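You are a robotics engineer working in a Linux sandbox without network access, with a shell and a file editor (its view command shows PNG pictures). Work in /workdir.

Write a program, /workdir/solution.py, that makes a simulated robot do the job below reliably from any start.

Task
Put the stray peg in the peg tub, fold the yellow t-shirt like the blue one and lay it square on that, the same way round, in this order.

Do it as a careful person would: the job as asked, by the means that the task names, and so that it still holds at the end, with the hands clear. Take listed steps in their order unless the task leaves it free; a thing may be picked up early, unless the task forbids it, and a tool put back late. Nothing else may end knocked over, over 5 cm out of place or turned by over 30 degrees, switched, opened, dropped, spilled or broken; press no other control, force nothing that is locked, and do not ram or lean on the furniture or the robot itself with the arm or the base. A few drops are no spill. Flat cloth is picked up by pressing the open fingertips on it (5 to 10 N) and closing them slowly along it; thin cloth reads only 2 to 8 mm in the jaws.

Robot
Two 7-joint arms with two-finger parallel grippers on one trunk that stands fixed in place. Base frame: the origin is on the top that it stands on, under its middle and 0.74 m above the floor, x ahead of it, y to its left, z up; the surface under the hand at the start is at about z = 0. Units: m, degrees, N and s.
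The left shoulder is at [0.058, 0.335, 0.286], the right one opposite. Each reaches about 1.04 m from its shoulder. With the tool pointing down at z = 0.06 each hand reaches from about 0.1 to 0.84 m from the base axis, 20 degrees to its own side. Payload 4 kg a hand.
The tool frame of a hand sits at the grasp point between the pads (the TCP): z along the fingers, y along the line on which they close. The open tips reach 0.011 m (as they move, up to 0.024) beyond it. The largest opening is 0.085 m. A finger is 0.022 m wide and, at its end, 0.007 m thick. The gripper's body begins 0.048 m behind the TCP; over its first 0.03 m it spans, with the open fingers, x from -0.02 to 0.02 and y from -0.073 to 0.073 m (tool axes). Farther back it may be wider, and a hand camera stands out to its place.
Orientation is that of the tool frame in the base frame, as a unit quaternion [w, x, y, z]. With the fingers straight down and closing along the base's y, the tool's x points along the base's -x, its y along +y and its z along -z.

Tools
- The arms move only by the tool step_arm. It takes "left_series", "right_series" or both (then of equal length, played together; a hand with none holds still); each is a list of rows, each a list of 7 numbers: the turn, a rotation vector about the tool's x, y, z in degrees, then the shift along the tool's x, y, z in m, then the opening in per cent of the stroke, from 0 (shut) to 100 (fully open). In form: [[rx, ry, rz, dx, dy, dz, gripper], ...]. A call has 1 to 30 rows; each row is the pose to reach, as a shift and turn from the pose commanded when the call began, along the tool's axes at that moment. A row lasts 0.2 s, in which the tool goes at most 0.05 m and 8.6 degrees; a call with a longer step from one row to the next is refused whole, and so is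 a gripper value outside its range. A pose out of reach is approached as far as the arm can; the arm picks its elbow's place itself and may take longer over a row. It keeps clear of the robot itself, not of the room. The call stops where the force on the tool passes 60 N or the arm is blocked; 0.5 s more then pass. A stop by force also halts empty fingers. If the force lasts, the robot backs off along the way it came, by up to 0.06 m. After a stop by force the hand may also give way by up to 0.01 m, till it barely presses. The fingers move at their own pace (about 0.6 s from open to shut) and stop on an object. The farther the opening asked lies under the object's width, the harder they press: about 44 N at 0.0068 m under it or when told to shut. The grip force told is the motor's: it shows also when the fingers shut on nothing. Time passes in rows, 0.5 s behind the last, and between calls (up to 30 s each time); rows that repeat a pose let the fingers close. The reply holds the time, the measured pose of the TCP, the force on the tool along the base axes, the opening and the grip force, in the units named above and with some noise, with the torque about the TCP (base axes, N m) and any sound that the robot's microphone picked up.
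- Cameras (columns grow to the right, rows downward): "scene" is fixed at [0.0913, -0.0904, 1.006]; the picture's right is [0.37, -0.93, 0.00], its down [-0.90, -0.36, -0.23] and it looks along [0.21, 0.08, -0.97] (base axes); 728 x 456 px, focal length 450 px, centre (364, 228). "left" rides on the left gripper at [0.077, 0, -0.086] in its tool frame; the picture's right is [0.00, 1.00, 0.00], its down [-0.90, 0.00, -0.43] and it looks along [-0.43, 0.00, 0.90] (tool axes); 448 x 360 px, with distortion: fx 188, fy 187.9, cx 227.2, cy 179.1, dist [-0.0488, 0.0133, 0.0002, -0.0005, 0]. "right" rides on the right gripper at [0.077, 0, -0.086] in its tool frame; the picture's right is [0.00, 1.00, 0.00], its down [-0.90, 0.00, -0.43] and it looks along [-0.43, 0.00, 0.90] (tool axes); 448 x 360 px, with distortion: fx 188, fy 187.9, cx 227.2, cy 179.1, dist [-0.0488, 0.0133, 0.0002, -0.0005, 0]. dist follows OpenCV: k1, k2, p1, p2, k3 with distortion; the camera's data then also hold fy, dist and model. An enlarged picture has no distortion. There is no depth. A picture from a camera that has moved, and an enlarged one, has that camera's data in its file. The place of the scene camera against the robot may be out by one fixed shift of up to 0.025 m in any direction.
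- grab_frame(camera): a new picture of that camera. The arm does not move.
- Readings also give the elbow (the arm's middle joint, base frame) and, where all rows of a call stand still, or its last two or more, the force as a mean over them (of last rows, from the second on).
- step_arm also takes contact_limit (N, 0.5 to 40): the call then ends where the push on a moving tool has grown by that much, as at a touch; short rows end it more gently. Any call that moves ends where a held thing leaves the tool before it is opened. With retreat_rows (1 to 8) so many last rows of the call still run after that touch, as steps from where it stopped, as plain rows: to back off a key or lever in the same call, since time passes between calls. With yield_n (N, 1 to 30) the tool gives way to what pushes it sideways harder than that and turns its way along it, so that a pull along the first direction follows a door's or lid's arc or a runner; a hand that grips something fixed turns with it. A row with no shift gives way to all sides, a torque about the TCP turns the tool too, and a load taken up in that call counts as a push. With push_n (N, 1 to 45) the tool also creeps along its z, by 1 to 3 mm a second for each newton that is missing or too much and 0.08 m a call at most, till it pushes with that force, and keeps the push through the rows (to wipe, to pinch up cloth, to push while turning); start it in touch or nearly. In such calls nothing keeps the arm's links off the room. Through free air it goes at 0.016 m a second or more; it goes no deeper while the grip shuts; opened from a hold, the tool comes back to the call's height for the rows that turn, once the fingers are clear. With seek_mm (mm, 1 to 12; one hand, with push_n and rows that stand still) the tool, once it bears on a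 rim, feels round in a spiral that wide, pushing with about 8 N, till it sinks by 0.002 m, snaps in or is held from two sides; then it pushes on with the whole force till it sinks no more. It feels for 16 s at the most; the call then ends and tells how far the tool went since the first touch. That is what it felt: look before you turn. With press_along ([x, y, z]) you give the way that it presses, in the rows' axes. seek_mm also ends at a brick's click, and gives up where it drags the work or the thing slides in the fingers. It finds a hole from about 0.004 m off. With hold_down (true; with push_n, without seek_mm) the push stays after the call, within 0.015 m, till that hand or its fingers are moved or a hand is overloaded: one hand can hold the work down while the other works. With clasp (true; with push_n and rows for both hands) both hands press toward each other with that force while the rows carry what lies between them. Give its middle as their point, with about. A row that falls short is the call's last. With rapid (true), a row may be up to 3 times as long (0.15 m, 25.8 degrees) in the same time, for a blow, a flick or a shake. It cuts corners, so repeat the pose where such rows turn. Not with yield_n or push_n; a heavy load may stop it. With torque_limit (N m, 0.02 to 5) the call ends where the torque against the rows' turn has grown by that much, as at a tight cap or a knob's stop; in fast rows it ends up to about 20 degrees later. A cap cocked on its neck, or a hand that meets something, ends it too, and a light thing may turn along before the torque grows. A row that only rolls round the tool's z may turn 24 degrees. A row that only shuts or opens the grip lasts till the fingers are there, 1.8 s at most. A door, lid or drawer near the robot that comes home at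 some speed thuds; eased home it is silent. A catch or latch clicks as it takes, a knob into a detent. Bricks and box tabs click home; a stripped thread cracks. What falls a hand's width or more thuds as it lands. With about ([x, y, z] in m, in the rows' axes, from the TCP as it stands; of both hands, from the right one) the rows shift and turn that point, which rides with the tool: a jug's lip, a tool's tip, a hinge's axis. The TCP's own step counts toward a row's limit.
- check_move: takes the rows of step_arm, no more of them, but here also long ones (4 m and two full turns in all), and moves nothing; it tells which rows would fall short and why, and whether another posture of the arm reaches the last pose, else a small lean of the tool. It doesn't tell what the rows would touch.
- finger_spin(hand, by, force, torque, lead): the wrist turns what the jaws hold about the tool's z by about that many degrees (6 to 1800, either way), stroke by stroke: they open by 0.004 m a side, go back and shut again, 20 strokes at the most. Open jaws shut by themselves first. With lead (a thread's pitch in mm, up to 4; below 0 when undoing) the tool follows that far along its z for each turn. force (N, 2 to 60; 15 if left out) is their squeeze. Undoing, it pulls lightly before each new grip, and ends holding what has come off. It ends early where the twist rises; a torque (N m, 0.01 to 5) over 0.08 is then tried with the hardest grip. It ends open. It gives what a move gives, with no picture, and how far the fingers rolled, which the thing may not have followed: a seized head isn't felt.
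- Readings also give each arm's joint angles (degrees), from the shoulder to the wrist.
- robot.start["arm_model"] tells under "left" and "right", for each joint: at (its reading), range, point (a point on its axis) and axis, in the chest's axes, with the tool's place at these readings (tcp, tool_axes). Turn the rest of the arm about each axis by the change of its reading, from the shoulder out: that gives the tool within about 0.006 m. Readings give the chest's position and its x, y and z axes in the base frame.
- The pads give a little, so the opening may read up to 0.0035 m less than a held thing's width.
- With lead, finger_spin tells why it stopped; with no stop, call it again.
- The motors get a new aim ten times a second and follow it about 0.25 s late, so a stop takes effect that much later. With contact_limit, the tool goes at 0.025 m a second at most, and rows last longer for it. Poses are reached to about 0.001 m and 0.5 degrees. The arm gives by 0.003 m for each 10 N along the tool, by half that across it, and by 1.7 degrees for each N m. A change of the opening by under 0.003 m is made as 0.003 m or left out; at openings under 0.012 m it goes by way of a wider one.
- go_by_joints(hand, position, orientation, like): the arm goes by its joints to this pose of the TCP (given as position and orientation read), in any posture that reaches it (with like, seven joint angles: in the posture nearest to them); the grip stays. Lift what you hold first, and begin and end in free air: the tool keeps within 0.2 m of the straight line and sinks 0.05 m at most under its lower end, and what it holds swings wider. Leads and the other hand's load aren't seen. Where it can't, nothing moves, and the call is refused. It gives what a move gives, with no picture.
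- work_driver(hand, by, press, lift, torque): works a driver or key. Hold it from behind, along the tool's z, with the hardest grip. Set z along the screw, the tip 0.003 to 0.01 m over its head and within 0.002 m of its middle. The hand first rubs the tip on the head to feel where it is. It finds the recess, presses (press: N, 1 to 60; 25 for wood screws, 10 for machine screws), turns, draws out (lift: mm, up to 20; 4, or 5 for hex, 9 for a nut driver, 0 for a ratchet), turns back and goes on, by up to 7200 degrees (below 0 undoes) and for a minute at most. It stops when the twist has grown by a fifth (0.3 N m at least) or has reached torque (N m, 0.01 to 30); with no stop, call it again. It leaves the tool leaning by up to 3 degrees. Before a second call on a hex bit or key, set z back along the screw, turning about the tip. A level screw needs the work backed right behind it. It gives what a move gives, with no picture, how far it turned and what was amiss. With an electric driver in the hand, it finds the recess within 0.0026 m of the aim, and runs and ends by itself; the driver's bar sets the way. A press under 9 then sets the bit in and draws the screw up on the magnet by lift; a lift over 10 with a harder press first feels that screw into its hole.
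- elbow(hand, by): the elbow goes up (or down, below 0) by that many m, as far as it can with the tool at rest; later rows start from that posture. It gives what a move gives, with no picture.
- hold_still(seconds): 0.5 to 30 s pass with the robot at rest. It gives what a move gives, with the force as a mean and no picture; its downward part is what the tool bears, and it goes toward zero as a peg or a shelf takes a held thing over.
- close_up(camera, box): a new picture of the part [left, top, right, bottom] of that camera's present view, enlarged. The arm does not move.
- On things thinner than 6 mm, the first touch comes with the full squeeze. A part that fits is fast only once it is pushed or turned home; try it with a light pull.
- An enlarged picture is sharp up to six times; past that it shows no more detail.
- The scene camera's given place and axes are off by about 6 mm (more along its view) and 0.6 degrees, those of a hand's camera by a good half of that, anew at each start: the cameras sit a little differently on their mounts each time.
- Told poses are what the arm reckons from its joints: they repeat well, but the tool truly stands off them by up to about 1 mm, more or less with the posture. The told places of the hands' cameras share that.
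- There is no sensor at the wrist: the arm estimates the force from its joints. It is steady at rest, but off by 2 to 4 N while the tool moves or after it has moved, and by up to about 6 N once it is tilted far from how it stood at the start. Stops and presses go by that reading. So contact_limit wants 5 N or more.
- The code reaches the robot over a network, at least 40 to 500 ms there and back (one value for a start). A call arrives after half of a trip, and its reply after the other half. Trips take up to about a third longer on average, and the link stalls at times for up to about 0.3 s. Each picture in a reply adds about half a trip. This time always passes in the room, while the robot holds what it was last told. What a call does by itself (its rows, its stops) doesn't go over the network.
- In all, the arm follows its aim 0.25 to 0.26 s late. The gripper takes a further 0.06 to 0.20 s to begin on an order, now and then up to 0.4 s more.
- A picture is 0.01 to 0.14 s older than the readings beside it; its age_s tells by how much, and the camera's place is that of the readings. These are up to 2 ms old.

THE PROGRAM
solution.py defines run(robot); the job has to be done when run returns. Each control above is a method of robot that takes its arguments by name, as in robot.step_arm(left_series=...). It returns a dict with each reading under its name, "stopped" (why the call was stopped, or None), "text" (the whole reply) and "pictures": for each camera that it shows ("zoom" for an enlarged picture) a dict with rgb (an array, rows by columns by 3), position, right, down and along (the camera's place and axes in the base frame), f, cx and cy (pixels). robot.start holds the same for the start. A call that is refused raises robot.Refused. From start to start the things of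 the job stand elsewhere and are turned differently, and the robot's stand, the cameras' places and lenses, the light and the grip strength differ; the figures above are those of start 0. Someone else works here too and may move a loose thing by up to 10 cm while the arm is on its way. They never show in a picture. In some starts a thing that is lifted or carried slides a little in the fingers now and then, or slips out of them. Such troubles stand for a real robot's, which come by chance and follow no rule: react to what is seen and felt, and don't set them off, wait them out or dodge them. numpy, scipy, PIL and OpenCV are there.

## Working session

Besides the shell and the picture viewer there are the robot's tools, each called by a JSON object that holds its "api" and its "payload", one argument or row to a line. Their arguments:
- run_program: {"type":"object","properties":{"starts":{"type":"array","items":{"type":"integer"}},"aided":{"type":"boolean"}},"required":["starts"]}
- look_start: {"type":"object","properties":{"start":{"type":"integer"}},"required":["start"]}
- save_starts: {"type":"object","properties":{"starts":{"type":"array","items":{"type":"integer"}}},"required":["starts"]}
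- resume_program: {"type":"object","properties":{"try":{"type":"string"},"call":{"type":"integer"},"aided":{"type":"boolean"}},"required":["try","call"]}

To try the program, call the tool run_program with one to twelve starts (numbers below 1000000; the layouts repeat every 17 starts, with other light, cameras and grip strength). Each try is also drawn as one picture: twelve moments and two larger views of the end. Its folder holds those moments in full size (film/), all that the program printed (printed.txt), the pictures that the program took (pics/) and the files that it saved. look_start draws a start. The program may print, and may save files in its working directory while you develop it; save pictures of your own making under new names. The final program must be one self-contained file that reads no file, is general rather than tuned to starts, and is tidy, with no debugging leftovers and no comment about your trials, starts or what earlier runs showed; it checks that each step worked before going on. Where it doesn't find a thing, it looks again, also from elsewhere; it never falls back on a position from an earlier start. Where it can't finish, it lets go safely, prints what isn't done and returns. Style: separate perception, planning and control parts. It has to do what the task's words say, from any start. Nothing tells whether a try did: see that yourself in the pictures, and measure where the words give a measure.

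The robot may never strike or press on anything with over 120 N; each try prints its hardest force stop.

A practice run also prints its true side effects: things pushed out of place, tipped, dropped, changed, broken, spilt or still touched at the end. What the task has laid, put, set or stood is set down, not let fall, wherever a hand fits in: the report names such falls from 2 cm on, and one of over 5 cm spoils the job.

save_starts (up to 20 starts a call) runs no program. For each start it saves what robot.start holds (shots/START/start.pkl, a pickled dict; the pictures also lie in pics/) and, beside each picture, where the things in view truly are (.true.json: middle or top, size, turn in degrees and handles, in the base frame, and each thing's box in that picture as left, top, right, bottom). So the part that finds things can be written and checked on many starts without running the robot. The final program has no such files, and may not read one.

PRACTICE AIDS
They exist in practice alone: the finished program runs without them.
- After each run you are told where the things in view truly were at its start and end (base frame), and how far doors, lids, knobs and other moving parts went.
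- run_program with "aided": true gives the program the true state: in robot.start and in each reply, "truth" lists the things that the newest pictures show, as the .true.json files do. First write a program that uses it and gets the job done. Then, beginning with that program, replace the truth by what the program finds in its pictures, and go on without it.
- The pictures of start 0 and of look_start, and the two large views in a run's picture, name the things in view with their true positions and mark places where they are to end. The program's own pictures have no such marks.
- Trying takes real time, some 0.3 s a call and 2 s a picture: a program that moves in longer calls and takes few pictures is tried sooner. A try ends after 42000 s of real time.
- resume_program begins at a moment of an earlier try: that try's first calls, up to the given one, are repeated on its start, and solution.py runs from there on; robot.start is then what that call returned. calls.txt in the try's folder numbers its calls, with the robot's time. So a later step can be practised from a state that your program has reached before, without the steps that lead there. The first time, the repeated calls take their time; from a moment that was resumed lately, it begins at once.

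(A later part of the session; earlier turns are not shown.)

```bash
cd /workdir && cat src/12_things.py src/13_shirt.py
```

```text
def colour_gains(plates):
    """Factors for red, green and blue that give the table its usual grey in a camera's pictures."""
    table = np.concatenate([p.rgb[largest(Colours(p.rgb).grey & p.seen)] for p in plates])
    return TABLE_GREY / np.median(table, 0) if len(table) > 1000 else np.ones(3)


def table_top(plates):
    """The part of the table that the plates show, as a box; its edges run along the base's axes."""
    grid = plates[0].grid
    top = largest(sum(morph(Colours(p.rgb).grey & p.seen, cv2.MORPH_OPEN, 0.012 / grid.cell) for p in plates) > 0)
    x, y = np.where(top, np.moveaxis(grid.cells, -1, 0), np.nan)
    columns, rows = top.any(0), top.any(1)
    low = vec(-0.1, np.median(np.nanmin(y[rows], 1)))
    high = vec(np.median(np.nanmax(x[:, columns], 0)), np.percentile(np.nanmax(y[rows], 1), 75))
    return Box((low + high) / 2, 0.0, high - low)


def find_box(plate, table, colour, top, sides):
    """The largest thing of a colour that shows whole and whose sides lie in the given range."""
    grid = plate.grid
    mask = plate.lifted(getattr(Colours(plate.rgb), colour), grid, top) > 0.5
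    seen = morph(plate.lifted(plate.seen, grid, top) > 0.5, cv2.MORPH_ERODE, 2)
    mask = morph(mask & (table.distance(grid.cells) < 0.02), cv2.MORPH_CLOSE, 0.004 / grid.cell)
    for part in blobs(morph(ndimage.binary_fill_holes(mask), cv2.MORPH_OPEN, 0.008 / grid.cell), 20):
        box = enclosing_box(grid, part, top)
        fills = part.sum() * grid.cell ** 2 > 0.72 * box.size.prod()
        if fills and seen[part].all() and sides[0] < box.size[1] and box.size[0] < sides[1]:
            return box
    return None


def find_tub(plate, table):
    return find_box(plate, table, "red", 0.04, (0.07, 0.2))


def find_tub_below(plate, known):
    """The tub seen from close above, where the fingers may hide a part of it, or None."""
    grid = plate.grid
    red = plate.lifted(Colours(plate.rgb).red & plate.seen, grid, known.top) > 0.5
    red = largest(morph(ndimage.binary_fill_holes(morph(red, cv2.MORPH_CLOSE, 8)), cv2.MORPH_OPEN, 6))
    if red.sum() * grid.cell ** 2 < 0.55 * known.size.prod():
        return None
    box = enclosing_box(grid, red, known.top)
    hidden = morph(plate.lifted(plate.seen, grid, known.top) < 0.5, cv2.MORPH_DILATE, 4) & red
    options = []
    for angle in (box.angle, box.angle + 90):
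        frame = Frame(box.origin, angle)
        extent = np.ptp(frame.local(grid.cells[red]), axis=0)
        toward = frame.local(grid.cells[hidden]).mean(0) if hidden.any() else np.zeros(2)
        missing = (known.size - extent) * (np.abs(toward) > 0.25 * extent)
        misfit = np.abs(known.size - extent - excess(missing)).max() + 0.1 * excess(missing).sum()
        options.append((misfit, angle, frame.world(np.sign(toward) * excess(missing) / 2)))
    misfit, angle, origin = min(options, key=lambda option: option[0])
    return Box(origin, angle, known.size, known.top) if misfit < 0.022 else None


def find_pile(plate, table):
    """The pile with its rounded edges, which show too dark to be blue; or None."""
    face = find_box(plate, table, "blue", 0.04, (0.15, 0.32))
    return face and replace(face, size=face.size + 0.012)


def slim_things(grid, mask, allowed):
    """The peg-shaped parts of a mask that lie wholly where they are allowed to, each with its box."""
    mask = morph(morph(mask, cv2.MORPH_CLOSE, 0.003 / grid.cell), cv2.MORPH_OPEN, 0.003 / grid.cell)
    for part in blobs(mask, 0.0005 / grid.cell ** 2):
        box = enclosing_box(grid, part, 0.01)
        fills = part.sum() * grid.cell ** 2 > 0.6 * box.size.prod()
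        if fills and allowed[part].all() and 0.055 < box.size[0] < 0.1 and 0.008 < box.size[1] < 0.032:
            yield part, replace(box, angle=bearing(np.linalg.eigh(np.cov(grid.cells[part].T))[1][:, 1]))


def find_peg(plate, table):
    """The wooden peg where it lies on the bare table, or None. Its tone sets it off, also in shade."""
    grid, colours = plate.grid, Colours(plate.lifted(plate.rgb, plate.grid, 0.007))
    tone = colours.warm - 0.2 * colours.deep
    bare = (colours.grey & plate.seen).astype("f4")
    tone = tone - blur(tone * bare, 0.025 / grid.cell) / (blur(bare, 0.025 / grid.cell) + 1e-4)
    allowed = morph(plate.seen, cv2.MORPH_ERODE, 0.008 / grid.cell) & (table.distance(grid.cells) < 0)
    allowed &= from_robot(grid.cells) > 0.005
    coloured = (colours.yellow & (colours.vivid > 2.2)) | colours.red | colours.blue
    coloured = morph(morph(coloured, cv2.MORPH_OPEN, 0.005 / grid.cell), cv2.MORPH_DILATE, 0.003 / grid.cell)
    plain = (colours.grey | (np.abs(tone) < 0.08)) & ~coloured
    best, peg = 0.1, None
    for least in (0.07, 0.1, 0.13):
        for part, box in slim_things(grid, (tone > least) & ~coloured, allowed):
            rim = np.abs(box.distance(grid.cells) - 0.009) < 0.003
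            merit = (min(0.2, np.median(tone[part])) - 0.3 * (1 - plain[rim].mean()) - 0.05 * (1 - colours.grey[rim].mean())
                     - 5 * excess(box.size[1] - 0.02) - 2 * abs(box.size[0] - 0.072))
            log('   cand', least, box.origin.round(3), box.size.round(3), np.median(tone[part]).round(2), plain[rim].mean().round(2), colours.grey[rim].mean().round(2), merit.round(2))  # DBG
            if merit > best:
                best, peg = merit, box
    return peg


def peg_in_tub(plate, tub):
    """Whether a peg-sized bar lies in the tub that is more yellow than the red floor on both its sides."""
    grid = plate.grid
    r, g, b = np.moveaxis(plate.rgb, -1, 0)
    hue = blur(plate.lifted((g - b) / np.maximum(r - b, 25) * plate.seen, grid, 0.012), 0.003 / grid.cell)
    middles = grid.cells[::2, ::2][tub.distance(grid.cells[::2, ::2]) < -0.008]
    pattern = np.array(list(itertools.product(np.linspace(-0.024, 0.024, 5), (0, -0.015, 0.015))))
    contrast = 0.0
    for angle in range(0, 180, 10):
        hues = grid.read(hue, middles[:, None] + Frame(vec(0, 0), angle).world(pattern)).reshape(-1, 5, 3)
        contrast = np.max(np.sort(hues[..., 0] - hues[..., 1:].max(-1))[:, 1], initial=contrast)
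    log('  peg in tub %.2f' % contrast)  # DBG
    return contrast > 0.09


def measure_pile(plates, floor):
    """The top shirt of the pile as a box directed from its collar to its fold, or None."""
    masks = [ndimage.binary_fill_holes(largest(morph(Colours(p.rgb).blue & p.seen, cv2.MORPH_CLOSE, 2)))
             for p in plates]
    relief = relief_of(plates, masks, -0.015, 0.09)
    if relief is None:
        return None
    top = float(np.median(relief.height[relief.mask]))
    grid = relief.grid
    face = largest(np.logical_and(*(p.lifted(m, grid, top - 0.004) > 0.5 for p, m in zip(plates, masks))))
    error = floor @ (0.35, 0.1, 1)
    grid = rescaled(grid, error, (plates[0].eye + plates[1].eye) / 2)
    box = enclosing_box(grid, face, top - error + 0.005)
    box.size += 0.009  # its rounded edges
    along, across = box.local(grid.cells[face]).T
    middle = np.abs(across) < 0.02
    if along[middle].max() < -along[middle].min():
        box = replace(box, angle=wrap(box.angle + 180))
    whole = all(morph(p.seen, cv2.MORPH_ERODE, 3)[m].all() for p, m in zip(plates, masks))
    return box if whole and 0.15 < box.size[1] and box.size[0] < 0.32 else None


# ======================================================================================
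# Perception: how the shirt lies
# ======================================================================================

SHIRT_LENGTH, HEM_WIDTH = 0.41, 0.305
LAID_LENGTH = 0.435  # once it has hung from its hem
# The left half of the flat shirt's outline: the origin is between the collar's tips, x points from the hem to there.
PATTERN = {"hem": [(-SHIRT_LENGTH, 0), (-SHIRT_LENGTH, HEM_WIDTH / 2)],
           "side": [(-SHIRT_LENGTH, HEM_WIDTH / 2), (-0.185, 0.156)],
           "sleeve": [(-0.172, 0.19), (-0.1, 0.228), (-0.04, 0.135)],
           "shoulder": [(-0.04, 0.135), (0, 0.052), (-0.008, 0)]}
LANDMARKS = {"hem": vec(-SHIRT_LENGTH, HEM_WIDTH / 2), "sleeve": vec(-0.1, 0.228)}
PINCH_GAP = 0.045


@dataclass
class Spot:
    """A place on the shirt's edge to pinch, with the direction from there into the cloth."""
    xy: np.ndarray
    inward: np.ndarray
    merit: float = 0.0
    index: int = 0
    sleeve: float = 0.0  # the chance that it is a sleeve's end
    base: float = 0.0  # the height of what it lies on

    @property
    def held(self):
        """Where the inner finger comes down."""
        return self.xy + self.inward * PINCH_GAP / 2


def edge_spots(relief):
    """Every point of the outline, with a merit that is high at thin, sharp corners."""
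    grid, outline = relief.grid, relief.outline
    mask = relief.mask.astype("f4")
    reach = 0.016 / grid.cell
    cover = blur(mask, reach)
    thickness = grid.read(blur(np.clip(relief.height, 0, 0.05) * mask, reach), outline) / grid.read(cover, outline)
    inward = unit(np.stack([-grid.read(g, outline) for g in np.gradient(cover)], -1))
    sharp = 0.5 - grid.read(cover, outline)
    exposed = 0.5 - grid.read(blur(mask, 2.5 * reach), outline)
    merit = 2 * sharp + 2 * exposed - excess(thickness - 0.006) / 0.03
    inset = np.clip(0.03 * sharp, 0.003, 0.01)[:, None]
    return [Spot(*values) for values in zip(outline + inset * inward, inward, merit, itertools.count())]


def surroundings(relief, places, reach):
    """For each place, the share of the table round it that the cloth covers, and its mean height there."""
    weights = np.exp(-cdist(places, relief.points[::7], "sqeuclidean") / (2 * reach ** 2))
    heights = np.clip(relief.height[relief.mask][::7], 0, 0.05)
    return weights.sum(1) * 7 * relief.grid.cell ** 2 / (2 * np.pi * reach ** 2), weights @ heights / weights.sum(1)


def corner_shapes(relief, corners):
    """What tells a sleeve's end from other corners: it is blunt but stands out far, has a notch and
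    no long straight edge beside it, and is thicker than what lies round it."""
    outline, index = relief.outline, np.array([spot.index for spot in corners])
    close, near, wide = (surroundings(relief, outline[index], reach) for reach in (0.01, 0.03, 0.064))
    notch = ndimage.maximum_filter1d(surroundings(relief, outline, 0.014)[0], 101, mode="wrap")[index]
    sides = outline[(index[:, None, None] + np.outer((1, -1), np.arange(3, 65))) % len(outline)]
    sides = sides - sides[:, :, :1]
    chords = unit(sides[:, :, -1:])
    bows = np.abs(sides[..., 0] * chords[..., 1] - sides[..., 1] * chords[..., 0]).max(-1)
    return np.c_[close[0], wide[0], notch, 30 * np.minimum(bows, 0.04).sum(1), 30 * (close[1] - near[1])]


def along_polyline(points, step):
    points = np.asarray(points, float)
    run = np.r_[0, np.cumsum(length(np.diff(points, axis=0)))]
    return np.stack([np.interp(np.arange(step / 2, run[-1], step), run, e) for e in points.T], -1)


def edge_distance(relief):
    """The distance from the outline for each cell, below zero on the cloth."""
    inside, outside = (ndimage.distance_transform_edt(m) for m in (relief.mask, ~relief.mask))
    return blur(outside - inside, 1) * relief.grid.cell


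@dataclass
class Fit(Frame):
    """The pattern laid over the shirt; matches tells what share of each of its parts lies on the outline."""
    matches: dict
    misfit: float


def fit_pattern(relief, edge):
    """Lay the pattern over the shirt, which may hang over the table's edge and may be drawn out at its hem."""
    parts = [(name, point * (1, side)) for name, line in PATTERN.items()
             for point in along_polyline(line, 0.012) for side in (1, -1)]
    names, points = (np.array(column) for column in zip(*parts))
    weights, slack = np.where(names == "sleeve", 0.5, 1.0), np.where(names == "hem", 0.022, 0.0)
    farthest = np.where(points[:, 0] > -0.08, max(edge, relief.points[:, 0].max() - 0.006), np.inf)
    distance = edge_distance(relief)

    def gaps(x):
        places = Frame(x[:2], 200 * x[2]).world(points + (0.19, 0))
        gap = relief.grid.read(distance, np.c_[np.minimum(places[:, 0], farthest), places[:, 1]])
        return gap - 0.8 * np.clip(gap, -slack, 0)

    def refined(x, scale):
        return least_squares(lambda y: weights * gaps(y), x, loss="cauchy", f_scale=scale, max_nfev=12)

    middle = relief.points.mean(0)
    rough = sorted((refined(np.r_[middle, angle / 200], 0.02) for angle in range(0, 360, 20)), key=lambda r: r.cost)
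    x = min((refined(r.x, 0.005) for r in rough[:4]), key=lambda r: r.cost).x
    matches = {name: float((np.abs(gaps(x)[names == name]) < 0.014).mean()) for name in PATTERN}
    misfit = float(np.average(np.minimum(np.abs(gaps(x)), 0.03), weights=weights))
    return Fit(Frame(x[:2], 200 * x[2]).world((0.19, 0)), float(wrap(200 * x[2])), matches, misfit)


def print_place(relief):
    """Where the print on the shirt's front shows, or None."""
    red = morph(Colours(relief.rgb).red & relief.mask, cv2.MORPH_OPEN, 2)
    return relief.grid.cells[red].mean(0) if red.sum() * relief.grid.cell ** 2 > 0.0002 else None


def spot_near(spots, place, reach):
    """The best spot within reach of a place, or None."""
    return max((s for s in spots if length(s.xy - place) < reach), key=lambda s: s.merit, default=None)


def bow_between(relief, a, b):
    """How far each point of the outline from spot a to spot b lies inside the straight line between them."""
    outline = np.roll(relief.outline, -a.index, 0)
    part = outline[:(b.index - a.index) % len(outline) + 1] - outline[0]
    return part @ left_of(unit(part[-1]))


def hem_likeness(relief, a, b):
    """Above zero if the outline from corner a to corner b is straight, thin, as long as the hem
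    and square at both ends."""
    outline, bow = np.roll(relief.outline, -a.index, 0), bow_between(relief, a, b)
    last = len(bow) - 1
    chord = outline[last] - outline[0]
    if not (0.235 < length(chord) < 0.33 and last * STEP < 1.25 * length(chord)):
        return -1.0
    inward = left_of(unit(chord))
    sides = outline[-36] - outline[0], outline[(last + 36) % len(outline)] - outline[last]
    skew = max(abs(wrap(bearing(side) - bearing(inward))) for side in sides)
    thickness = np.median(relief.grid.read(relief.height, outline[:last] + 0.015 * inward))
    return min(1 + bow.min() / 0.03, 1 - bow.max() / 0.017, 1 - skew / 26, 1 - thickness / 0.014,
               3 * (min(a.merit, b.merit) - 0.3))


@dataclass
class Sighting:
    """What is made out of the shirt at one look; edge is how far ahead the table ends."""
    relief: Relief
    edge: float

    @cached_property
    def spots(self):
        return edge_spots(self.relief)

    @cached_property
    def corners(self):
        """The best corners of the outline, best first."""
        found = []
        for spot in sorted(self.spots, key=lambda s: -s.merit):
            if len(found) < 9 and all(length(spot.xy - other.xy) > 0.055 for other in found):
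                found.append(spot)
        return found

    @cached_property
    def fit(self):
        return fit_pattern(self.relief, self.edge)

    @cached_property
    def face_up(self):
        return print_place(self.relief) is not None

    def landmarks(self, name, reach):
        """The hem's corners or the sleeves' ends by the pattern, left one first; None unless both show."""
        pair = [spot_near(self.spots, self.fit.world(LANDMARKS[name] * (1, OUTWARD[h])), reach) for h in HANDS]
        return pair if all(pair) else None

    def farthest(self, direction):
        return max(self.spots, key=lambda spot: spot.xy @ direction)

    def far_hem(self, place):
        """The hem's corners if it lies across the far end of a shirt that was laid from a place, else None."""
        ends = [self.farthest(heading(place.angle - 35 * OUTWARD[h])) for h in HANDS]
        ahead, across = place.local([spot.xy for spot in ends]).T
        square = ahead.mean() > 0.22 and np.ptp(ahead) < 0.07 and abs(across.mean()) < 0.07
        straight = bow_between(self.relief, *ends).max() < 0.022
        return ends if square and straight and abs(np.ptp(across) - HEM_WIDTH + 0.01) < 0.04 else None

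    def likely_hem(self):
        """The corners between which the outline is most like the hem, or None."""
        likeness, pair = max(((hem_likeness(self.relief, *pair), pair) for pair in itertools.permutations(self.corners, 2)),
                             key=lambda option: option[0])
        return pair if likeness > 0 else None

    @cached_property
    def cuffed(self):
        """Whether the hem of a shirt that is spread out is turned up along its edge."""
        band = self.fit.world(np.dstack(np.meshgrid(np.arange(-0.04, 0.04, 0.003) - SHIRT_LENGTH, np.linspace(-0.11, 0.11, 15))))
        heights = self.relief.grid.read(self.relief.height * morph(self.relief.mask, cv2.MORPH_ERODE, 2), band)
        return np.median(np.sort(heights)[:, -3]) > 0.0098

    def lies_flat(self):
        """Whether the body lies spread and smooth; a sleeve may be turned in."""
        relief, fit = self.relief, self.fit
        along, across = fit.local(relief.points).T
        heights = relief.height[relief.mask][(np.abs(across) < 0.085) & (along < -0.04) & (along > -0.33)]
        least = {"hem": 0.6, "side": 0.88, "shoulder": 0.45}
        log('  flat? mis %.1f ang %.0f' % (fit.misfit * 1000, fit.angle), np.round(list(fit.matches.values()), 1), 'up' if self.face_up else 'down', 'CUFF' * int(self.cuffed), len(heights) and np.percentile(heights, [50, 90, 98]).round(4))  # DBG
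        return (fit.misfit < 0.009 and all(fit.matches[name] >= share for name, share in least.items())
                and (np.percentile(heights, (90, 98)) < (0.0095, 0.015)).all())


@dataclass
class Strip(Frame):
    """A shirt whose sides are turned in, measured in the frame in which it lay flat."""
    points: np.ndarray
    hidden: float = -np.inf  # how far it reaches where it hangs over the table's edge

    @classmethod
    def of(cls, relief, frame, hidden=-np.inf):
        return cls(frame.origin, frame.angle, frame.local(relief.points), hidden)

    def edges(self, start, end):
        """How far it reaches to the left and to the right between two places along it."""
        across = self.points[(self.points[:, 0] > start) & (self.points[:, 0] < end), 1]
        return vec(across.max(), across.min()) if len(across) else np.zeros(2)

    def sides(self, start, end):
        """Its left and its right edge at each centimetre between two places along it."""
        return np.array([self.edges(x, x + 0.01) for x in np.arange(start, end - 0.005, 0.01)]).reshape(-1, 2)

    def ends(self, across, width=0.02):
        """Where it begins and ends along a line."""
        along = self.points[np.abs(self.points[:, 1] - across) < width / 2, 0]
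        return vec(along.min(), along.max()) if len(along) else np.zeros(2)

    @property
    def extent(self):
        """Where it begins and ends as a whole."""
        return vec(self.points[:, 0].min(), self.points[:, 0].max())

    @property
    def hem(self):
        return np.median([self.ends(across)[0] for across in (-0.05, 0, 0.05)])

    @property
    def collar(self):
        return max(self.extent[1], self.hidden)

    def with_overhang(self, edge):
        """The same, at the shirt's whole length if its collar hangs over the table's edge."""
        hangs = self.world(self.points)[:, 0].max() > edge + 0.004
        return replace(self, hidden=self.hem + LAID_LENGTH) if hangs else self

    def along(self, start, end, middles):
        """The same, measured in a frame that runs along a middle line given between two places."""
        slope, offset = np.polyfit(np.linspace(start - end, end - start, len(middles)) / 2, middles, 1)
        frame = Frame(self.world(((start + end) / 2, offset)), self.angle + np.degrees(0.8 * slope))
        frame.origin = frame.world((-(start + end) / 2, 0))
        return Strip(frame.origin, frame.angle, frame.local(self.world(self.points)), self.hidden)

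    def squared(self, start, end):
        """The same, measured along its own middle line between two places."""
        return self.along(start, end, self.sides(start, end).mean(1))

    def by_open_side(self, sign):
        """The same, measured along the shirt's middle line as the side that is not yet turned in shows it."""
        return self.along(-0.37, -0.21, self.sides(-0.37, -0.21)[:, int(sign > 0)] + sign * HEM_WIDTH / 2)


def strip_faults(strip, pile):
    """How far a strip is from making a neat packet; each measure is 1 at the limit."""
    upper, lower = strip.sides(-0.23, -0.05), strip.sides(-0.38, -0.23)
    left, right = np.median(upper, 0)
    both = np.vstack([upper, lower])
    return {"width": abs(left - right - pile.size[1]) / 0.025,
            "sides": max(both[:, 0].max() - left, right - both[:, 1].min()) / 0.015,
            "hem": (left - right - np.ptp(lower, axis=1).min()) / 0.09}


def packet_faults(packet, pile, growth=0.0):
    """How far a folded shirt is from being as large as the pile, with straight sides; 1 is the limit."""
    start, end = packet.extent
    sides = packet.sides(start + 0.035, end - 0.035)
    if len(sides) < 8:
        return {"length": np.inf}
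    left, right = np.median(sides, 0)
    return {"length": abs(packet.collar - start + growth - pile.size[0]) / 0.025,
            "width": abs(left - right - pile.size[1]) / 0.025,
            "sides": max(packet.points[:, 1].max() - left, right - packet.points[:, 1].min()) / 0.015,
            "square": max(left - sides[:, 0].min(), sides[:, 1].max() - right) / 0.03}


def stray_blue(plates, pile):
    """The area of blue cloth that shows well outside the place where the pile was measured."""
    grid = plates[0].grid
    away = np.abs(pile.distance(grid.cells) - 0.12) < 0.1
    return min((away & (p.lifted(Colours(p.rgb).blue & p.seen, grid, 0.03) > 0.5)).sum() for p in plates) * grid.cell ** 2


def stack_faults(relief, pile):
    """How far the shirt is from lying neatly on the pile, front up and collar toward the blue one's; 1 is the limit."""
    relief = replace(relief, mask=morph(relief.mask, cv2.MORPH_OPEN, 0.004 / relief.grid.cell))
    packet, mark = Strip.of(relief, pile), print_place(relief)
    start, end = packet.extent
    if mark is None or pile.local(mark)[0] < 0 or end - start < 0.16:
        return {"way round": np.inf}
    sides, own = packet.sides(start + 0.035, end - 0.035), packet.squared(start + 0.035, end - 0.035)
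    edges = np.r_[start, end, np.percentile(sides, (10, 90), axis=0).ravel()]
    wanted = np.r_[vec(-0.5, 0.5) * pile.size[0], vec(0.5, -0.5, 0.5, -0.5) * pile.size[1]]
    return {**packet_faults(own, pile), "edges": np.abs(edges - wanted).max() / 0.025,
            "turn": abs(own.angle - pile.angle) / 8, "collar": abs(own.local(mark)[1]) / 0.025,
            "smooth": (np.percentile(relief.height[relief.mask], 98) - pile.top) / 0.056}
```

```bash
cd /workdir && cat src/20_reach.py src/21_spread.py
```

```text
# ======================================================================================
# Planning: where the hands fit
# ======================================================================================

HAND_BALLS = np.array([[0, 0.02, -0.015, 0.02], [0, -0.02, -0.015, 0.02], [0, 0.036, -0.06, 0.028],
                       [0, -0.036, -0.06, 0.028], [0.078, 0, -0.092, 0.028], [0, 0, -0.12, 0.043],
                       [0, 0, -0.18, 0.046], [0, 0, -0.24, 0.048], [0, 0, -0.3, 0.052]])  # tool frame
RADII = np.r_[HAND_BALLS[:, 3], np.full(5, 0.055), np.full(5, 0.062)]
SLIM_RADII = np.r_[0.008, 0.008, HAND_BALLS[2:, 3]]  # of the hand, where it stands beside a thing
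THINGS_TOP = 0.042
ROLL_RANGE = 158
LOOK_SPACING = 0.15
COARSE_LEANS = LEANS[(LEANS % 6 == 0).all(1) & (length(LEANS) <= 60)]


@dataclass
class Layout:
    """What stands on the table and has to be kept clear of."""
    table: Box
    tub: Box
    pile: Box

    @property
    def edge(self):
        return self.table.origin[0] + self.table.size[0] / 2

    def from_things(self, points):
        return np.minimum(self.tub.distance(points), self.pile.distance(points))

    def lowest(self, xy):
        """How low a closed hand may go at a place."""
        return 0.08 if self.from_things(xy) < 0.035 else 0.0


def balls(hand, pose):
    """Centres of balls that cover a hand, its forearm and its upper arm; the pose may hold many leans."""
    elbow, wrist = arm_points(hand, pose.p, pose.lean)
    held = pose.tcp[..., None, :] + HAND_BALLS[:, :3] @ np.swapaxes(pose.rotation.as_matrix(), -1, -2)
    links = [np.linspace(a, b, 6, axis=-2)[..., 1:, :] for a, b in ((wrist, elbow), (elbow, SHOULDER[hand]))]
    return np.concatenate([held, *links], -2)


def room_between(poses):
    """The distance between the two arms at these poses; with many leans, for each pair of them."""
    a, b = (balls(h, poses[h]) for h in HANDS)
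    gaps = cdist(a.reshape(-1, 3), b.reshape(-1, 3)).reshape(-1, len(RADII), *b.shape[:-1])
    return np.squeeze((np.moveaxis(gaps, 1, -2) - RADII[:, None] - RADII).min((-2, -1)))


def awkwardness(layout, hand, pose):
    """Zero for a pose that suits the arm and is clear of the stands, the table and the things on it;
    about 1 where it fails."""
    centres = balls(hand, pose)[..., :-5, :]
    own = centres[..., :len(HAND_BALLS), :]
    rooms = (from_robot(centres[..., :2]) - RADII[:-5] + excess(centres[..., 2] - 0.36) - 0.013,
             centres[..., 2:, 2] - RADII[2:-5] - 0.015,
             np.hypot(excess(layout.from_things(own[..., :2])), excess(own[..., 2] - THINGS_TOP)) - SLIM_RADII)
    roll = np.abs(pose.side - neutral_side(hand, pose.p, pose.lean))
    return (arm_strain(hand, pose.p, pose.lean) / 4 + excess(0.008 - np.concatenate(rooms, -1).min(-1)) / 0.008
            + excess(roll - ROLL_RANGE + 12) / 12)


def crowding(poses):
    """Zero where the arms are well clear of each other; about 1 where they would meet."""
    return excess(0.027 - room_between(poses)) / 0.02


def paired(layout, poses, pinching=False):
    """Both hands' poses with leans near their own, at which both arms are at ease and clear of each
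    other; and what that costs. While pinching, a lean along the closing line costs more."""
    options, costs = {}, {}
    for hand, q in poses.items():
        leans = np.vstack([q.lean, COARSE_LEANS])
        away = length(leans - q.lean)
        cost = away / 150 + (away / 45) ** 2 + 3 * awkwardness(layout, hand, replace(q, lean=leans))
        cost += pinching * np.abs(leans @ heading(q.side + 90)) / 20
        best = np.argsort(cost)[:90]
        options[hand], costs[hand] = replace(q, lean=leans[best]), cost[best]
    total = costs["left"][:, None] + costs["right"] + 3 * crowding(options)
    chosen = np.unravel_index(total.argmin(), total.shape)
    return {h: replace(poses[h], lean=options[h].lean[k]) for h, k in zip(HANDS, chosen)}, float(total.min())


def grasp_poses(layout, hand, p, closing, gap):
    """Both ways to stand at p with the fingers closing along a bearing, as upright as there is room
    for; each with a cost. A lean along the closing line lifts one fingertip, so it costs more."""
    leans = LEANS[length(LEANS) <= 50]
    neutral = neutral_side(hand, p, vec(0, 0))
    ways = []
    for side in neutral + wrap(closing + vec(90, -90) - neutral):
        cost = (length(leans) / 150 + (length(leans) / 45) ** 2 + np.abs(leans @ heading(closing)) / 20
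                + 3 * awkwardness(layout, hand, Pose(p, side, leans, gap)))
        ways.append((cost.min(), Pose(p, side, leans[np.argmin(cost)], gap)))
    return ways


def around(spot, reach):
    """The low and the high corner of a square zone of the table."""
    return np.asarray(spot, float) + vec([-reach], [reach])


def viewpoints(zone):
    """Poses of both hands, side by side, from which their cameras show a zone with most to spare."""
    x, z, pitch, roll = (g.ravel() for g in np.meshgrid(np.arange(0.28, 0.53, 0.02), np.arange(0.42, 0.57, 0.02),
                                                        np.arange(-20.0, 13, 2), (0.0, 6, 12)))
    sine, cosine = np.sin(np.radians(pitch)), np.cos(np.radians(pitch))
    eye_x, eye_z = x + 0.077 * cosine - 0.086 * sine, z + 0.077 * sine + 0.086 * cosine
    near, far = (eye_x + eye_z * np.tan(np.radians(pitch + limit)) for limit in (-32.5, 18))
    spare = np.minimum(np.minimum(zone[0, 0] - near, far - zone[1, 0]), 0.06)
    cost = -10 * spare + np.abs(z - 0.48) + np.abs(pitch) / 100 + np.abs(x - 0.38) / 4 + roll / 60
    poses = {}
    for hand in HANDS:
        y = np.clip(zone[:, 1].mean(), 0.06, 0.3) + OUTWARD[hand] * LOOK_SPACING
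        p, lean = np.stack([x, np.full_like(x, y), z], -1), np.stack([pitch, -OUTWARD[hand] * roll], -1)
        best = np.argmin(cost + arm_strain(hand, p, lean))
        poses[hand] = Pose(p[best], 0.0, lean[best], STROKE)
    return poses


# ======================================================================================
# Planning: spreading the shirt
# ======================================================================================

TIP_ON_TABLE = 0.0235
HANG_HEIGHT = 0.46
HEM_TAUT = 0.332  # between the hands; a hem that is stretched farther slips out of them
BITE = 0.019  # of cloth in a pinch that is to stand upright in the jaws and leave no cuff
THIN_FOLD, THICK_FOLD = 0.0013, 0.0018  # the least that the jaws read on a good pinch at an edge, and elsewhere
BY_HEM = ("hem", "turn")  # the kinds of hold that are made at the hem's corners
PINCH_VARIANTS = ([(0, deeper) for deeper in (0, 0.006, 0.015, 0.025)]  # by what angle turned, and how much farther in
                  + [(sign * angle, -0.005 * (angle > 60)) for angle in (30, 55, 80) for sign in (1, -1)])
SLEEVE_ODDS, SHAPE_WEIGHTS, PLACE_WEIGHTS = -1.9, vec(3.4, -19, 6.5, 1.2, 2.2), vec(1.6, -4.1, 6.8, 2.1, 2)


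def hanging_length(span):
    """About how far the shirt hangs down from hands that hold it stretched this far apart."""
    return float(np.clip(0.57 - 0.53 * span, 0.3, 0.5))


def footprint(span, kind):
    """Points that cover the shirt once it is laid from a kind of hold, from the hands on."""
    ahead = np.linspace(0, 1, 9)[:, None]
    widths = (span / 2, max(0.15, 0.4 * span), 0.23 if kind == "hem" else 0.16, 0.13)
    across = np.interp(ahead, (0, 0.5, 0.75, 1), widths) * np.linspace(-1, 1, 7)
    long = min(hanging_length(span), 0.27 if kind == "turn" else 0.4 if span > 0.27 else 0.33)
    return np.stack(np.broadcast_arrays(ahead * long, across), -1).reshape(-1, 2)


@dataclass
class Place(Frame):
    """Where the hands end a lay, directed from them along the shirt, and how much nearer to each other
    they come on the way down."""
    slack: float = 0.0


def laying_place(layout, span, hands, kind, wish):
    """The place for a lay that is as near to the wished y and direction as there is room."""
    angles = np.radians((-90, 90) if kind == "turn" else np.arange(-35, 36, 5))
    x, y, angle = (g.ravel() for g in np.meshgrid(np.arange(0.11, 0.42, 0.01), np.arange(-0.2, 0.3, 0.01), angles))

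    def placed(points):
        ahead, across = np.transpose(points)[..., None]
        return np.stack([x + ahead * np.cos(angle) - across * np.sin(angle),
                         y + ahead * np.sin(angle) + across * np.cos(angle)], -1)

    def for_hands(half):
        tips, arriving = (placed([(ahead, OUTWARD[h] * half) for h in hands]) for ahead in (0, 0.045))
        taut = placed([(0, across) for across in np.linspace(-half, half, 15)])
        from_shoulders = np.minimum(*(length(tips - SHOULDER[h][:2]) for h in HANDS))
        return (excess(0.03 - layout.from_things(taut)).max(0) * 500
                + excess(0.1 - from_robot(taut)).max(0) * 80 * (kind == "hem")
                + excess(0.058 - layout.from_things(tips)).sum(0) * 150
                + excess(0.04 - layout.from_things(arriving)).sum(0) * 60
                + excess(0.085 - from_robot(tips)).sum(0) * 150
                + (excess(0.12 - tips[..., 0]) + excess(tips[..., 0] - layout.edge + 0.03)).sum(0) * 60
                + (excess(0.25 - from_shoulders) ** 2).sum(0) * 40)

    cloth = placed(footprint(span, kind))
    overhang = cloth[..., 0].max(0) - layout.edge
    cost = ((excess(0.05 - layout.from_things(cloth)) ** 2).sum(0) * 900
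            + (excess(0.02 - from_robot(cloth)) ** 2).sum(0) * 2000
            + (excess(cloth[..., 0] - layout.edge + 0.03) ** 2).sum(0) * 50
            + (100 * excess(overhang + 0.01) if span > 0.4 else 40 * excess(overhang - 0.04))
            + 2.5 * (angle - np.radians(wish[1]) * (kind != "turn")) ** 2 + 2 * np.abs(y - wish[0])
            + 12 * excess(y - 0.16) - 2 * x)
    slacks = [slack for slack in (0.0, 0.03, 0.06) if slack == 0 or span - slack > 0.4]
    costs = np.array([cost + for_hands((span - slack) / 2) + 30 * slack for slack in slacks])
    k, best = np.unravel_index(costs.argmin(), costs.shape)
    return Place(vec(x[best], y[best]), float(np.degrees(angle[best])), slacks[k])


def laying_path(layout, place, span, kind):
    """How far ahead of their end place, and how high, the hands go in a lay. What finds no room is
    let down in a heap: at the free end in a lay that turns the shirt, else at the held end."""
    long = hanging_length(span)
    top = min(HANG_HEIGHT + 0.02, long + 0.07)
    if kind == "turn":
        return [(0.2, top), (0.21, 0.36), (0.17, 0.19), (0.05, 0.06), (0.025, 0.046), (0, 0.031)]
    start = long + 0.055 if span > 0.27 else np.clip(layout.edge + 0.02 - place.origin[0], 0.38, long + 0.055)
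    rest = max(0.0, long + 0.04 - start)
    return [(start, top), (start, long + 0.03), (0.55 * start, 0.6 * long + rest / 2),
            (0.05, 0.06 + rest), (0.025, 0.046 + rest / 2), (0, 0.031)]


def can_pinch(layout, spot):
    """Whether the open fingers fit there, clear of other things unless they are above them, and the
    inner one has the table under it."""
    fingers = spot.xy + np.outer((-1, 0, 1), spot.inward) * (PINCH_GAP / 2 + 0.018)
    clear = (spot.base > 0 or layout.from_things(fingers).min() > 0.014) and from_robot(fingers).min() > 0.014
    return clear and spot.held[0] < layout.edge - 0.018


def turned(spot, angle, deeper=0.0):
    """The spot moved into the cloth, and with the outer finger swung round the inner one."""
    inward = heading(bearing(spot.inward) + angle)
    return replace(spot, xy=spot.held + deeper * spot.inward + inward * (abs(angle) / 12000 - PINCH_GAP / 2), inward=inward)


def pinchable(layout, seen, spots, reach=0.045):
    """For each spot, the nearest pinch on the outline for which there is room; None if one has none."""
    found = []
    for spot in spots:
        if layout.pile.distance(spot.xy) < 0.015 and seen.relief.grid.read(seen.relief.height, spot.xy[None]) > 0.02:
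            found.append(replace(turned(spot, 0, 0.008), base=layout.pile.top + 0.005))
            continue
        options = [(length(s.xy - spot.xy) + abs(deeper) + abs(angle) / 4000, s, angle, deeper)
                   for s in [spot] + seen.spots[::2] if length(s.xy - spot.xy) < reach
                   for angle, deeper in PINCH_VARIANTS]
        options = (turned(*option[1:]) for option in sorted(options, key=lambda option: option[0]))
        found.append(next((s for s in options if can_pinch(layout, s)), None))
    return found if all(found) else None


@dataclass
class Pinch(Pose):
    """The pose in which a pinch begins, and the direction from it into the cloth. The inner finger
    stays where it is set down, and the outer one comes to it."""
    inward: np.ndarray

    @property
    def end(self):
        return self.p + at(self.inward * self.gap / 2, 0.002)


def pinch_poses(layout, hand, spot):
    ways = grasp_poses(layout, hand, at(spot.xy, TIP_ON_TABLE + spot.base), bearing(spot.inward), PINCH_GAP)
    return [(cost, Pinch(q.p, q.side, q.lean, q.gap, spot.inward)) for cost, q in ways]


@dataclass
class Hold:
    """Poses in which both hands pinch, how far the line between them then has to turn, the hands' sides
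    after that, each hand's chance to have a sleeve, and, if known, whether the shirt will be laid face up."""
    pinches: dict
    turn: float
    sides: dict
    cost: float
    sleeves: dict
    kind: str = "corners"
    face_up: bool = None


@dataclass
class Laid:
    """How the shirt was last laid down: where, from what kind of hold, how often so in a row, with the
    hands how far apart, and what was known of that hold."""
    place: Frame = None
    kind: str = None
    times: int = 0
    span: float = 0.0
    sleeves: dict = None
    face_up: bool = None


def corner_places(seen, laid):
    """What the last lay tells about each corner. Of a shirt that hung from a sleeve and the hem, the
    other sleeve lies farthest, and toward the hand that had the hem."""
    if laid.place is None or laid.kind == "turn":
        return np.zeros((len(seen.corners), 5))
    places = laid.place.local([spot.xy for spot in seen.corners])
    far = laid.place.local(seen.farthest(heading(laid.place.angle)).xy)
    by_hand = {h: np.exp(-(length(places - (0, OUTWARD[h] * laid.span / 2)) / 0.07) ** 2) for h in laid.sleeves}
    held, wide = sum(by_hand.values()), laid.span > 0.4
    return np.c_[np.exp(-(length(places - far) / 0.07) ** 2) * (laid.span > 0.33), held,
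                 sum(by_hand[h] * chance for h, chance in laid.sleeves.items()),
                 wide * held * np.sign(places[:, 1]) * np.clip(-far[1] / 0.08, -1, 1), wide * held * (far[0] - 0.25) * 10]


def rated_corners(seen, laid):
    """The corners, each with its chance to be a sleeve's end."""
    odds = SLEEVE_ODDS + corner_shapes(seen.relief, seen.corners) @ SHAPE_WEIGHTS + corner_places(seen, laid) @ PLACE_WEIGHTS
    return [replace(spot, sleeve=chance) for spot, chance in zip(seen.corners, 1 / (1 + np.exp(-odds)))]


def plan_hold(layout, left, right):
    """How the hands pinch their spots so that they can then be lifted side by side."""
    turn = wrap(90 - bearing(left.xy - right.xy))
    span = length(left.xy - right.xy)
    holds = []
    for pair in itertools.product(pinch_poses(layout, "left", left), pinch_poses(layout, "right", right)):
        poses = {h: way[1] for h, way in zip(HANDS, pair)}
        sides = {h: q.side + turn for h, q in poses.items()}
        hung = {h: Pose(vec(0.4, 0.08 + OUTWARD[h] * span / 2, 0.2), sides[h], vec(0, 0), 0) for h in HANDS}
        cost = (sum(way[0] for way in pair) + 5 * (crowding(poses) + crowding(hung)) + (turn / 105) ** 4
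                + sum(excess(abs(sides[h] + 45 * OUTWARD[h]) - 95) / 70 for h in HANDS))
        holds.append(Hold(poses, turn, sides, float(cost), {"left": left.sleeve, "right": right.sleeve}))
    return min(holds, key=lambda hold: hold.cost)


def easier_hold(layout, a, b):
    return min(plan_hold(layout, a, b), plan_hold(layout, b, a), key=lambda hold: hold.cost)


def edge_bite(strip, across, bite=BITE):
    """The spot at which a pinch takes so much of a strip's near end, closing along the strip."""
    return Spot(strip.world((strip.ends(across)[0] + bite - PINCH_GAP / 2, across)), strip.axes[0])


def hem_spots(relief, corners):
    """Pinches at the hem's corners that close across it and take only its edge."""
    hem = Strip.of(relief, Frame(corners[0].xy, bearing(left_of(corners[1].xy - corners[0].xy))))
    spots = []
    for corner, sign in zip(corners, (1, -1)):
        across = hem.local(corner.xy)[1]
        edge = np.clip(hem.ends(across - 0.018 * sign)[0], -0.02, 0.005)
        spots.append(Spot(hem.world((edge + BITE - PINCH_GAP / 2, across)), hem.axes[0]))
    return spots


def hem_holds(layout, hem, face_up):
    """The hold at the hem after which the shirt lies face down; else one to turn it half way there."""
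    same_way, overturned = plan_hold(layout, *hem), plan_hold(layout, *hem[::-1])
    if face_up is None:
        return [replace(min(same_way, overturned, key=lambda hold: hold.cost), kind="hem")]
    down, up = (overturned, same_way) if face_up else (same_way, overturned)
    return [replace(down, kind="hem"), replace(up, kind="turn")]


def sleeve_holds(layout, sleeves, face_up):
    """Holds at the sleeves; first the one after which the shirt lies ready for a hold at the hem."""
    left, right = (replace(spot, sleeve=0.8) for spot in (sleeves[::-1] if face_up else sleeves))
    return [replace(plan_hold(layout, left, right), kind="sleeves", face_up=True),
            replace(plan_hold(layout, right, left), kind="sleeves", face_up=False)]


def corner_holds(layout, spots, laid):
    """Holds at pairs of corners, those most likely to be both sleeves first. The ends just let go of
    are not both taken again, and after every third hold in vain neither is."""
    def merit(a, b):
        again = sum(laid.place.local([a.xy, b.xy])[:, 0] < 0.06) if laid.place else 0
        return (np.log((a.sleeve + 0.003) * (b.sleeve + 0.003)) - 30 * excess(0.26 - length(a.xy - b.xy))
                - 4 * (again == 2) - 4 * again * (laid.kind == "corners" and laid.times % 4 == 0))

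    pairs = sorted(itertools.combinations(spots, 2), key=lambda pair: -merit(*pair))[:8]
    holds = [(easier_hold(layout, *pair), merit(*pair)) for pair in pairs]
    return [hold for hold, _ in sorted(holds, key=lambda option: 0.15 * option[0].cost ** 2 - option[1])]


def single_holds(layout, spots):
    """Holds with one hand, for a shirt that lies where both have no room; the easiest first."""
    ways = [(cost, hand, q) for spot in spots for hand in HANDS for cost, q in pinch_poses(layout, hand, spot)]
    return [Hold({hand: q}, 0.0, {hand: 0.0}, cost, {hand: 0.0}) for cost, hand, q in sorted(ways, key=lambda way: way[0])]


def hem_to_hold(seen, laid):
    """The hem's corners if they are known well enough, first the left one as seen from the hem toward
    the collar; and whether the shirt lies face up, if that is known."""
    misfit = seen.fit.misfit
    if laid.kind == "turn":
        ends = [spot_near(seen.spots, laid.place.world((0, OUTWARD[h] * HEM_WIDTH / 2)), 0.05) for h in HANDS]
        return ends if all(ends) else seen.likely_hem(), True
    if laid.span > 0.4 and seen.far_hem(laid.place):
        return seen.far_hem(laid.place), seen.face_up or laid.face_up
    tries = 2 if misfit < 0.0085 else 1
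    if misfit > 0.0125 or seen.relief.area < 0.112 or seen.cuffed or (laid.kind == "hem" and laid.times >= tries):
        return None, None
    return seen.landmarks("hem", 0.045) if misfit < 0.011 else seen.likely_hem(), seen.face_up


def spreading_holds(layout, seen, laid):
    """The holds worth trying, best first. A hold at the hem leaves the shirt flat; one at the sleeves
    squares its front with its back and bares the hem; any other opens it up."""
    hem, face_up = hem_to_hold(seen, laid)
    hem = hem and pinchable(layout, seen, hem_spots(seen.relief, hem))
    if hem:
        yield from (hold for hold in hem_holds(layout, hem, face_up) if hold.cost < 4)
    sleeves = seen.fit.misfit < 0.0125 and seen.relief.area > 0.112 and seen.landmarks("sleeve", 0.08)
    sleeves = sleeves and pinchable(layout, seen, sleeves)
    if sleeves:
        yield from (hold for hold in sleeve_holds(layout, sleeves, seen.face_up) if hold.cost < 4)
    corners = [replace(found[0], sleeve=spot.sleeve) for spot in rated_corners(seen, laid)
               for found in [pinchable(layout, seen, [spot], 0.025)] if found]
    yield from corner_holds(layout, corners, laid)
    yield from single_holds(layout, corners)
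```

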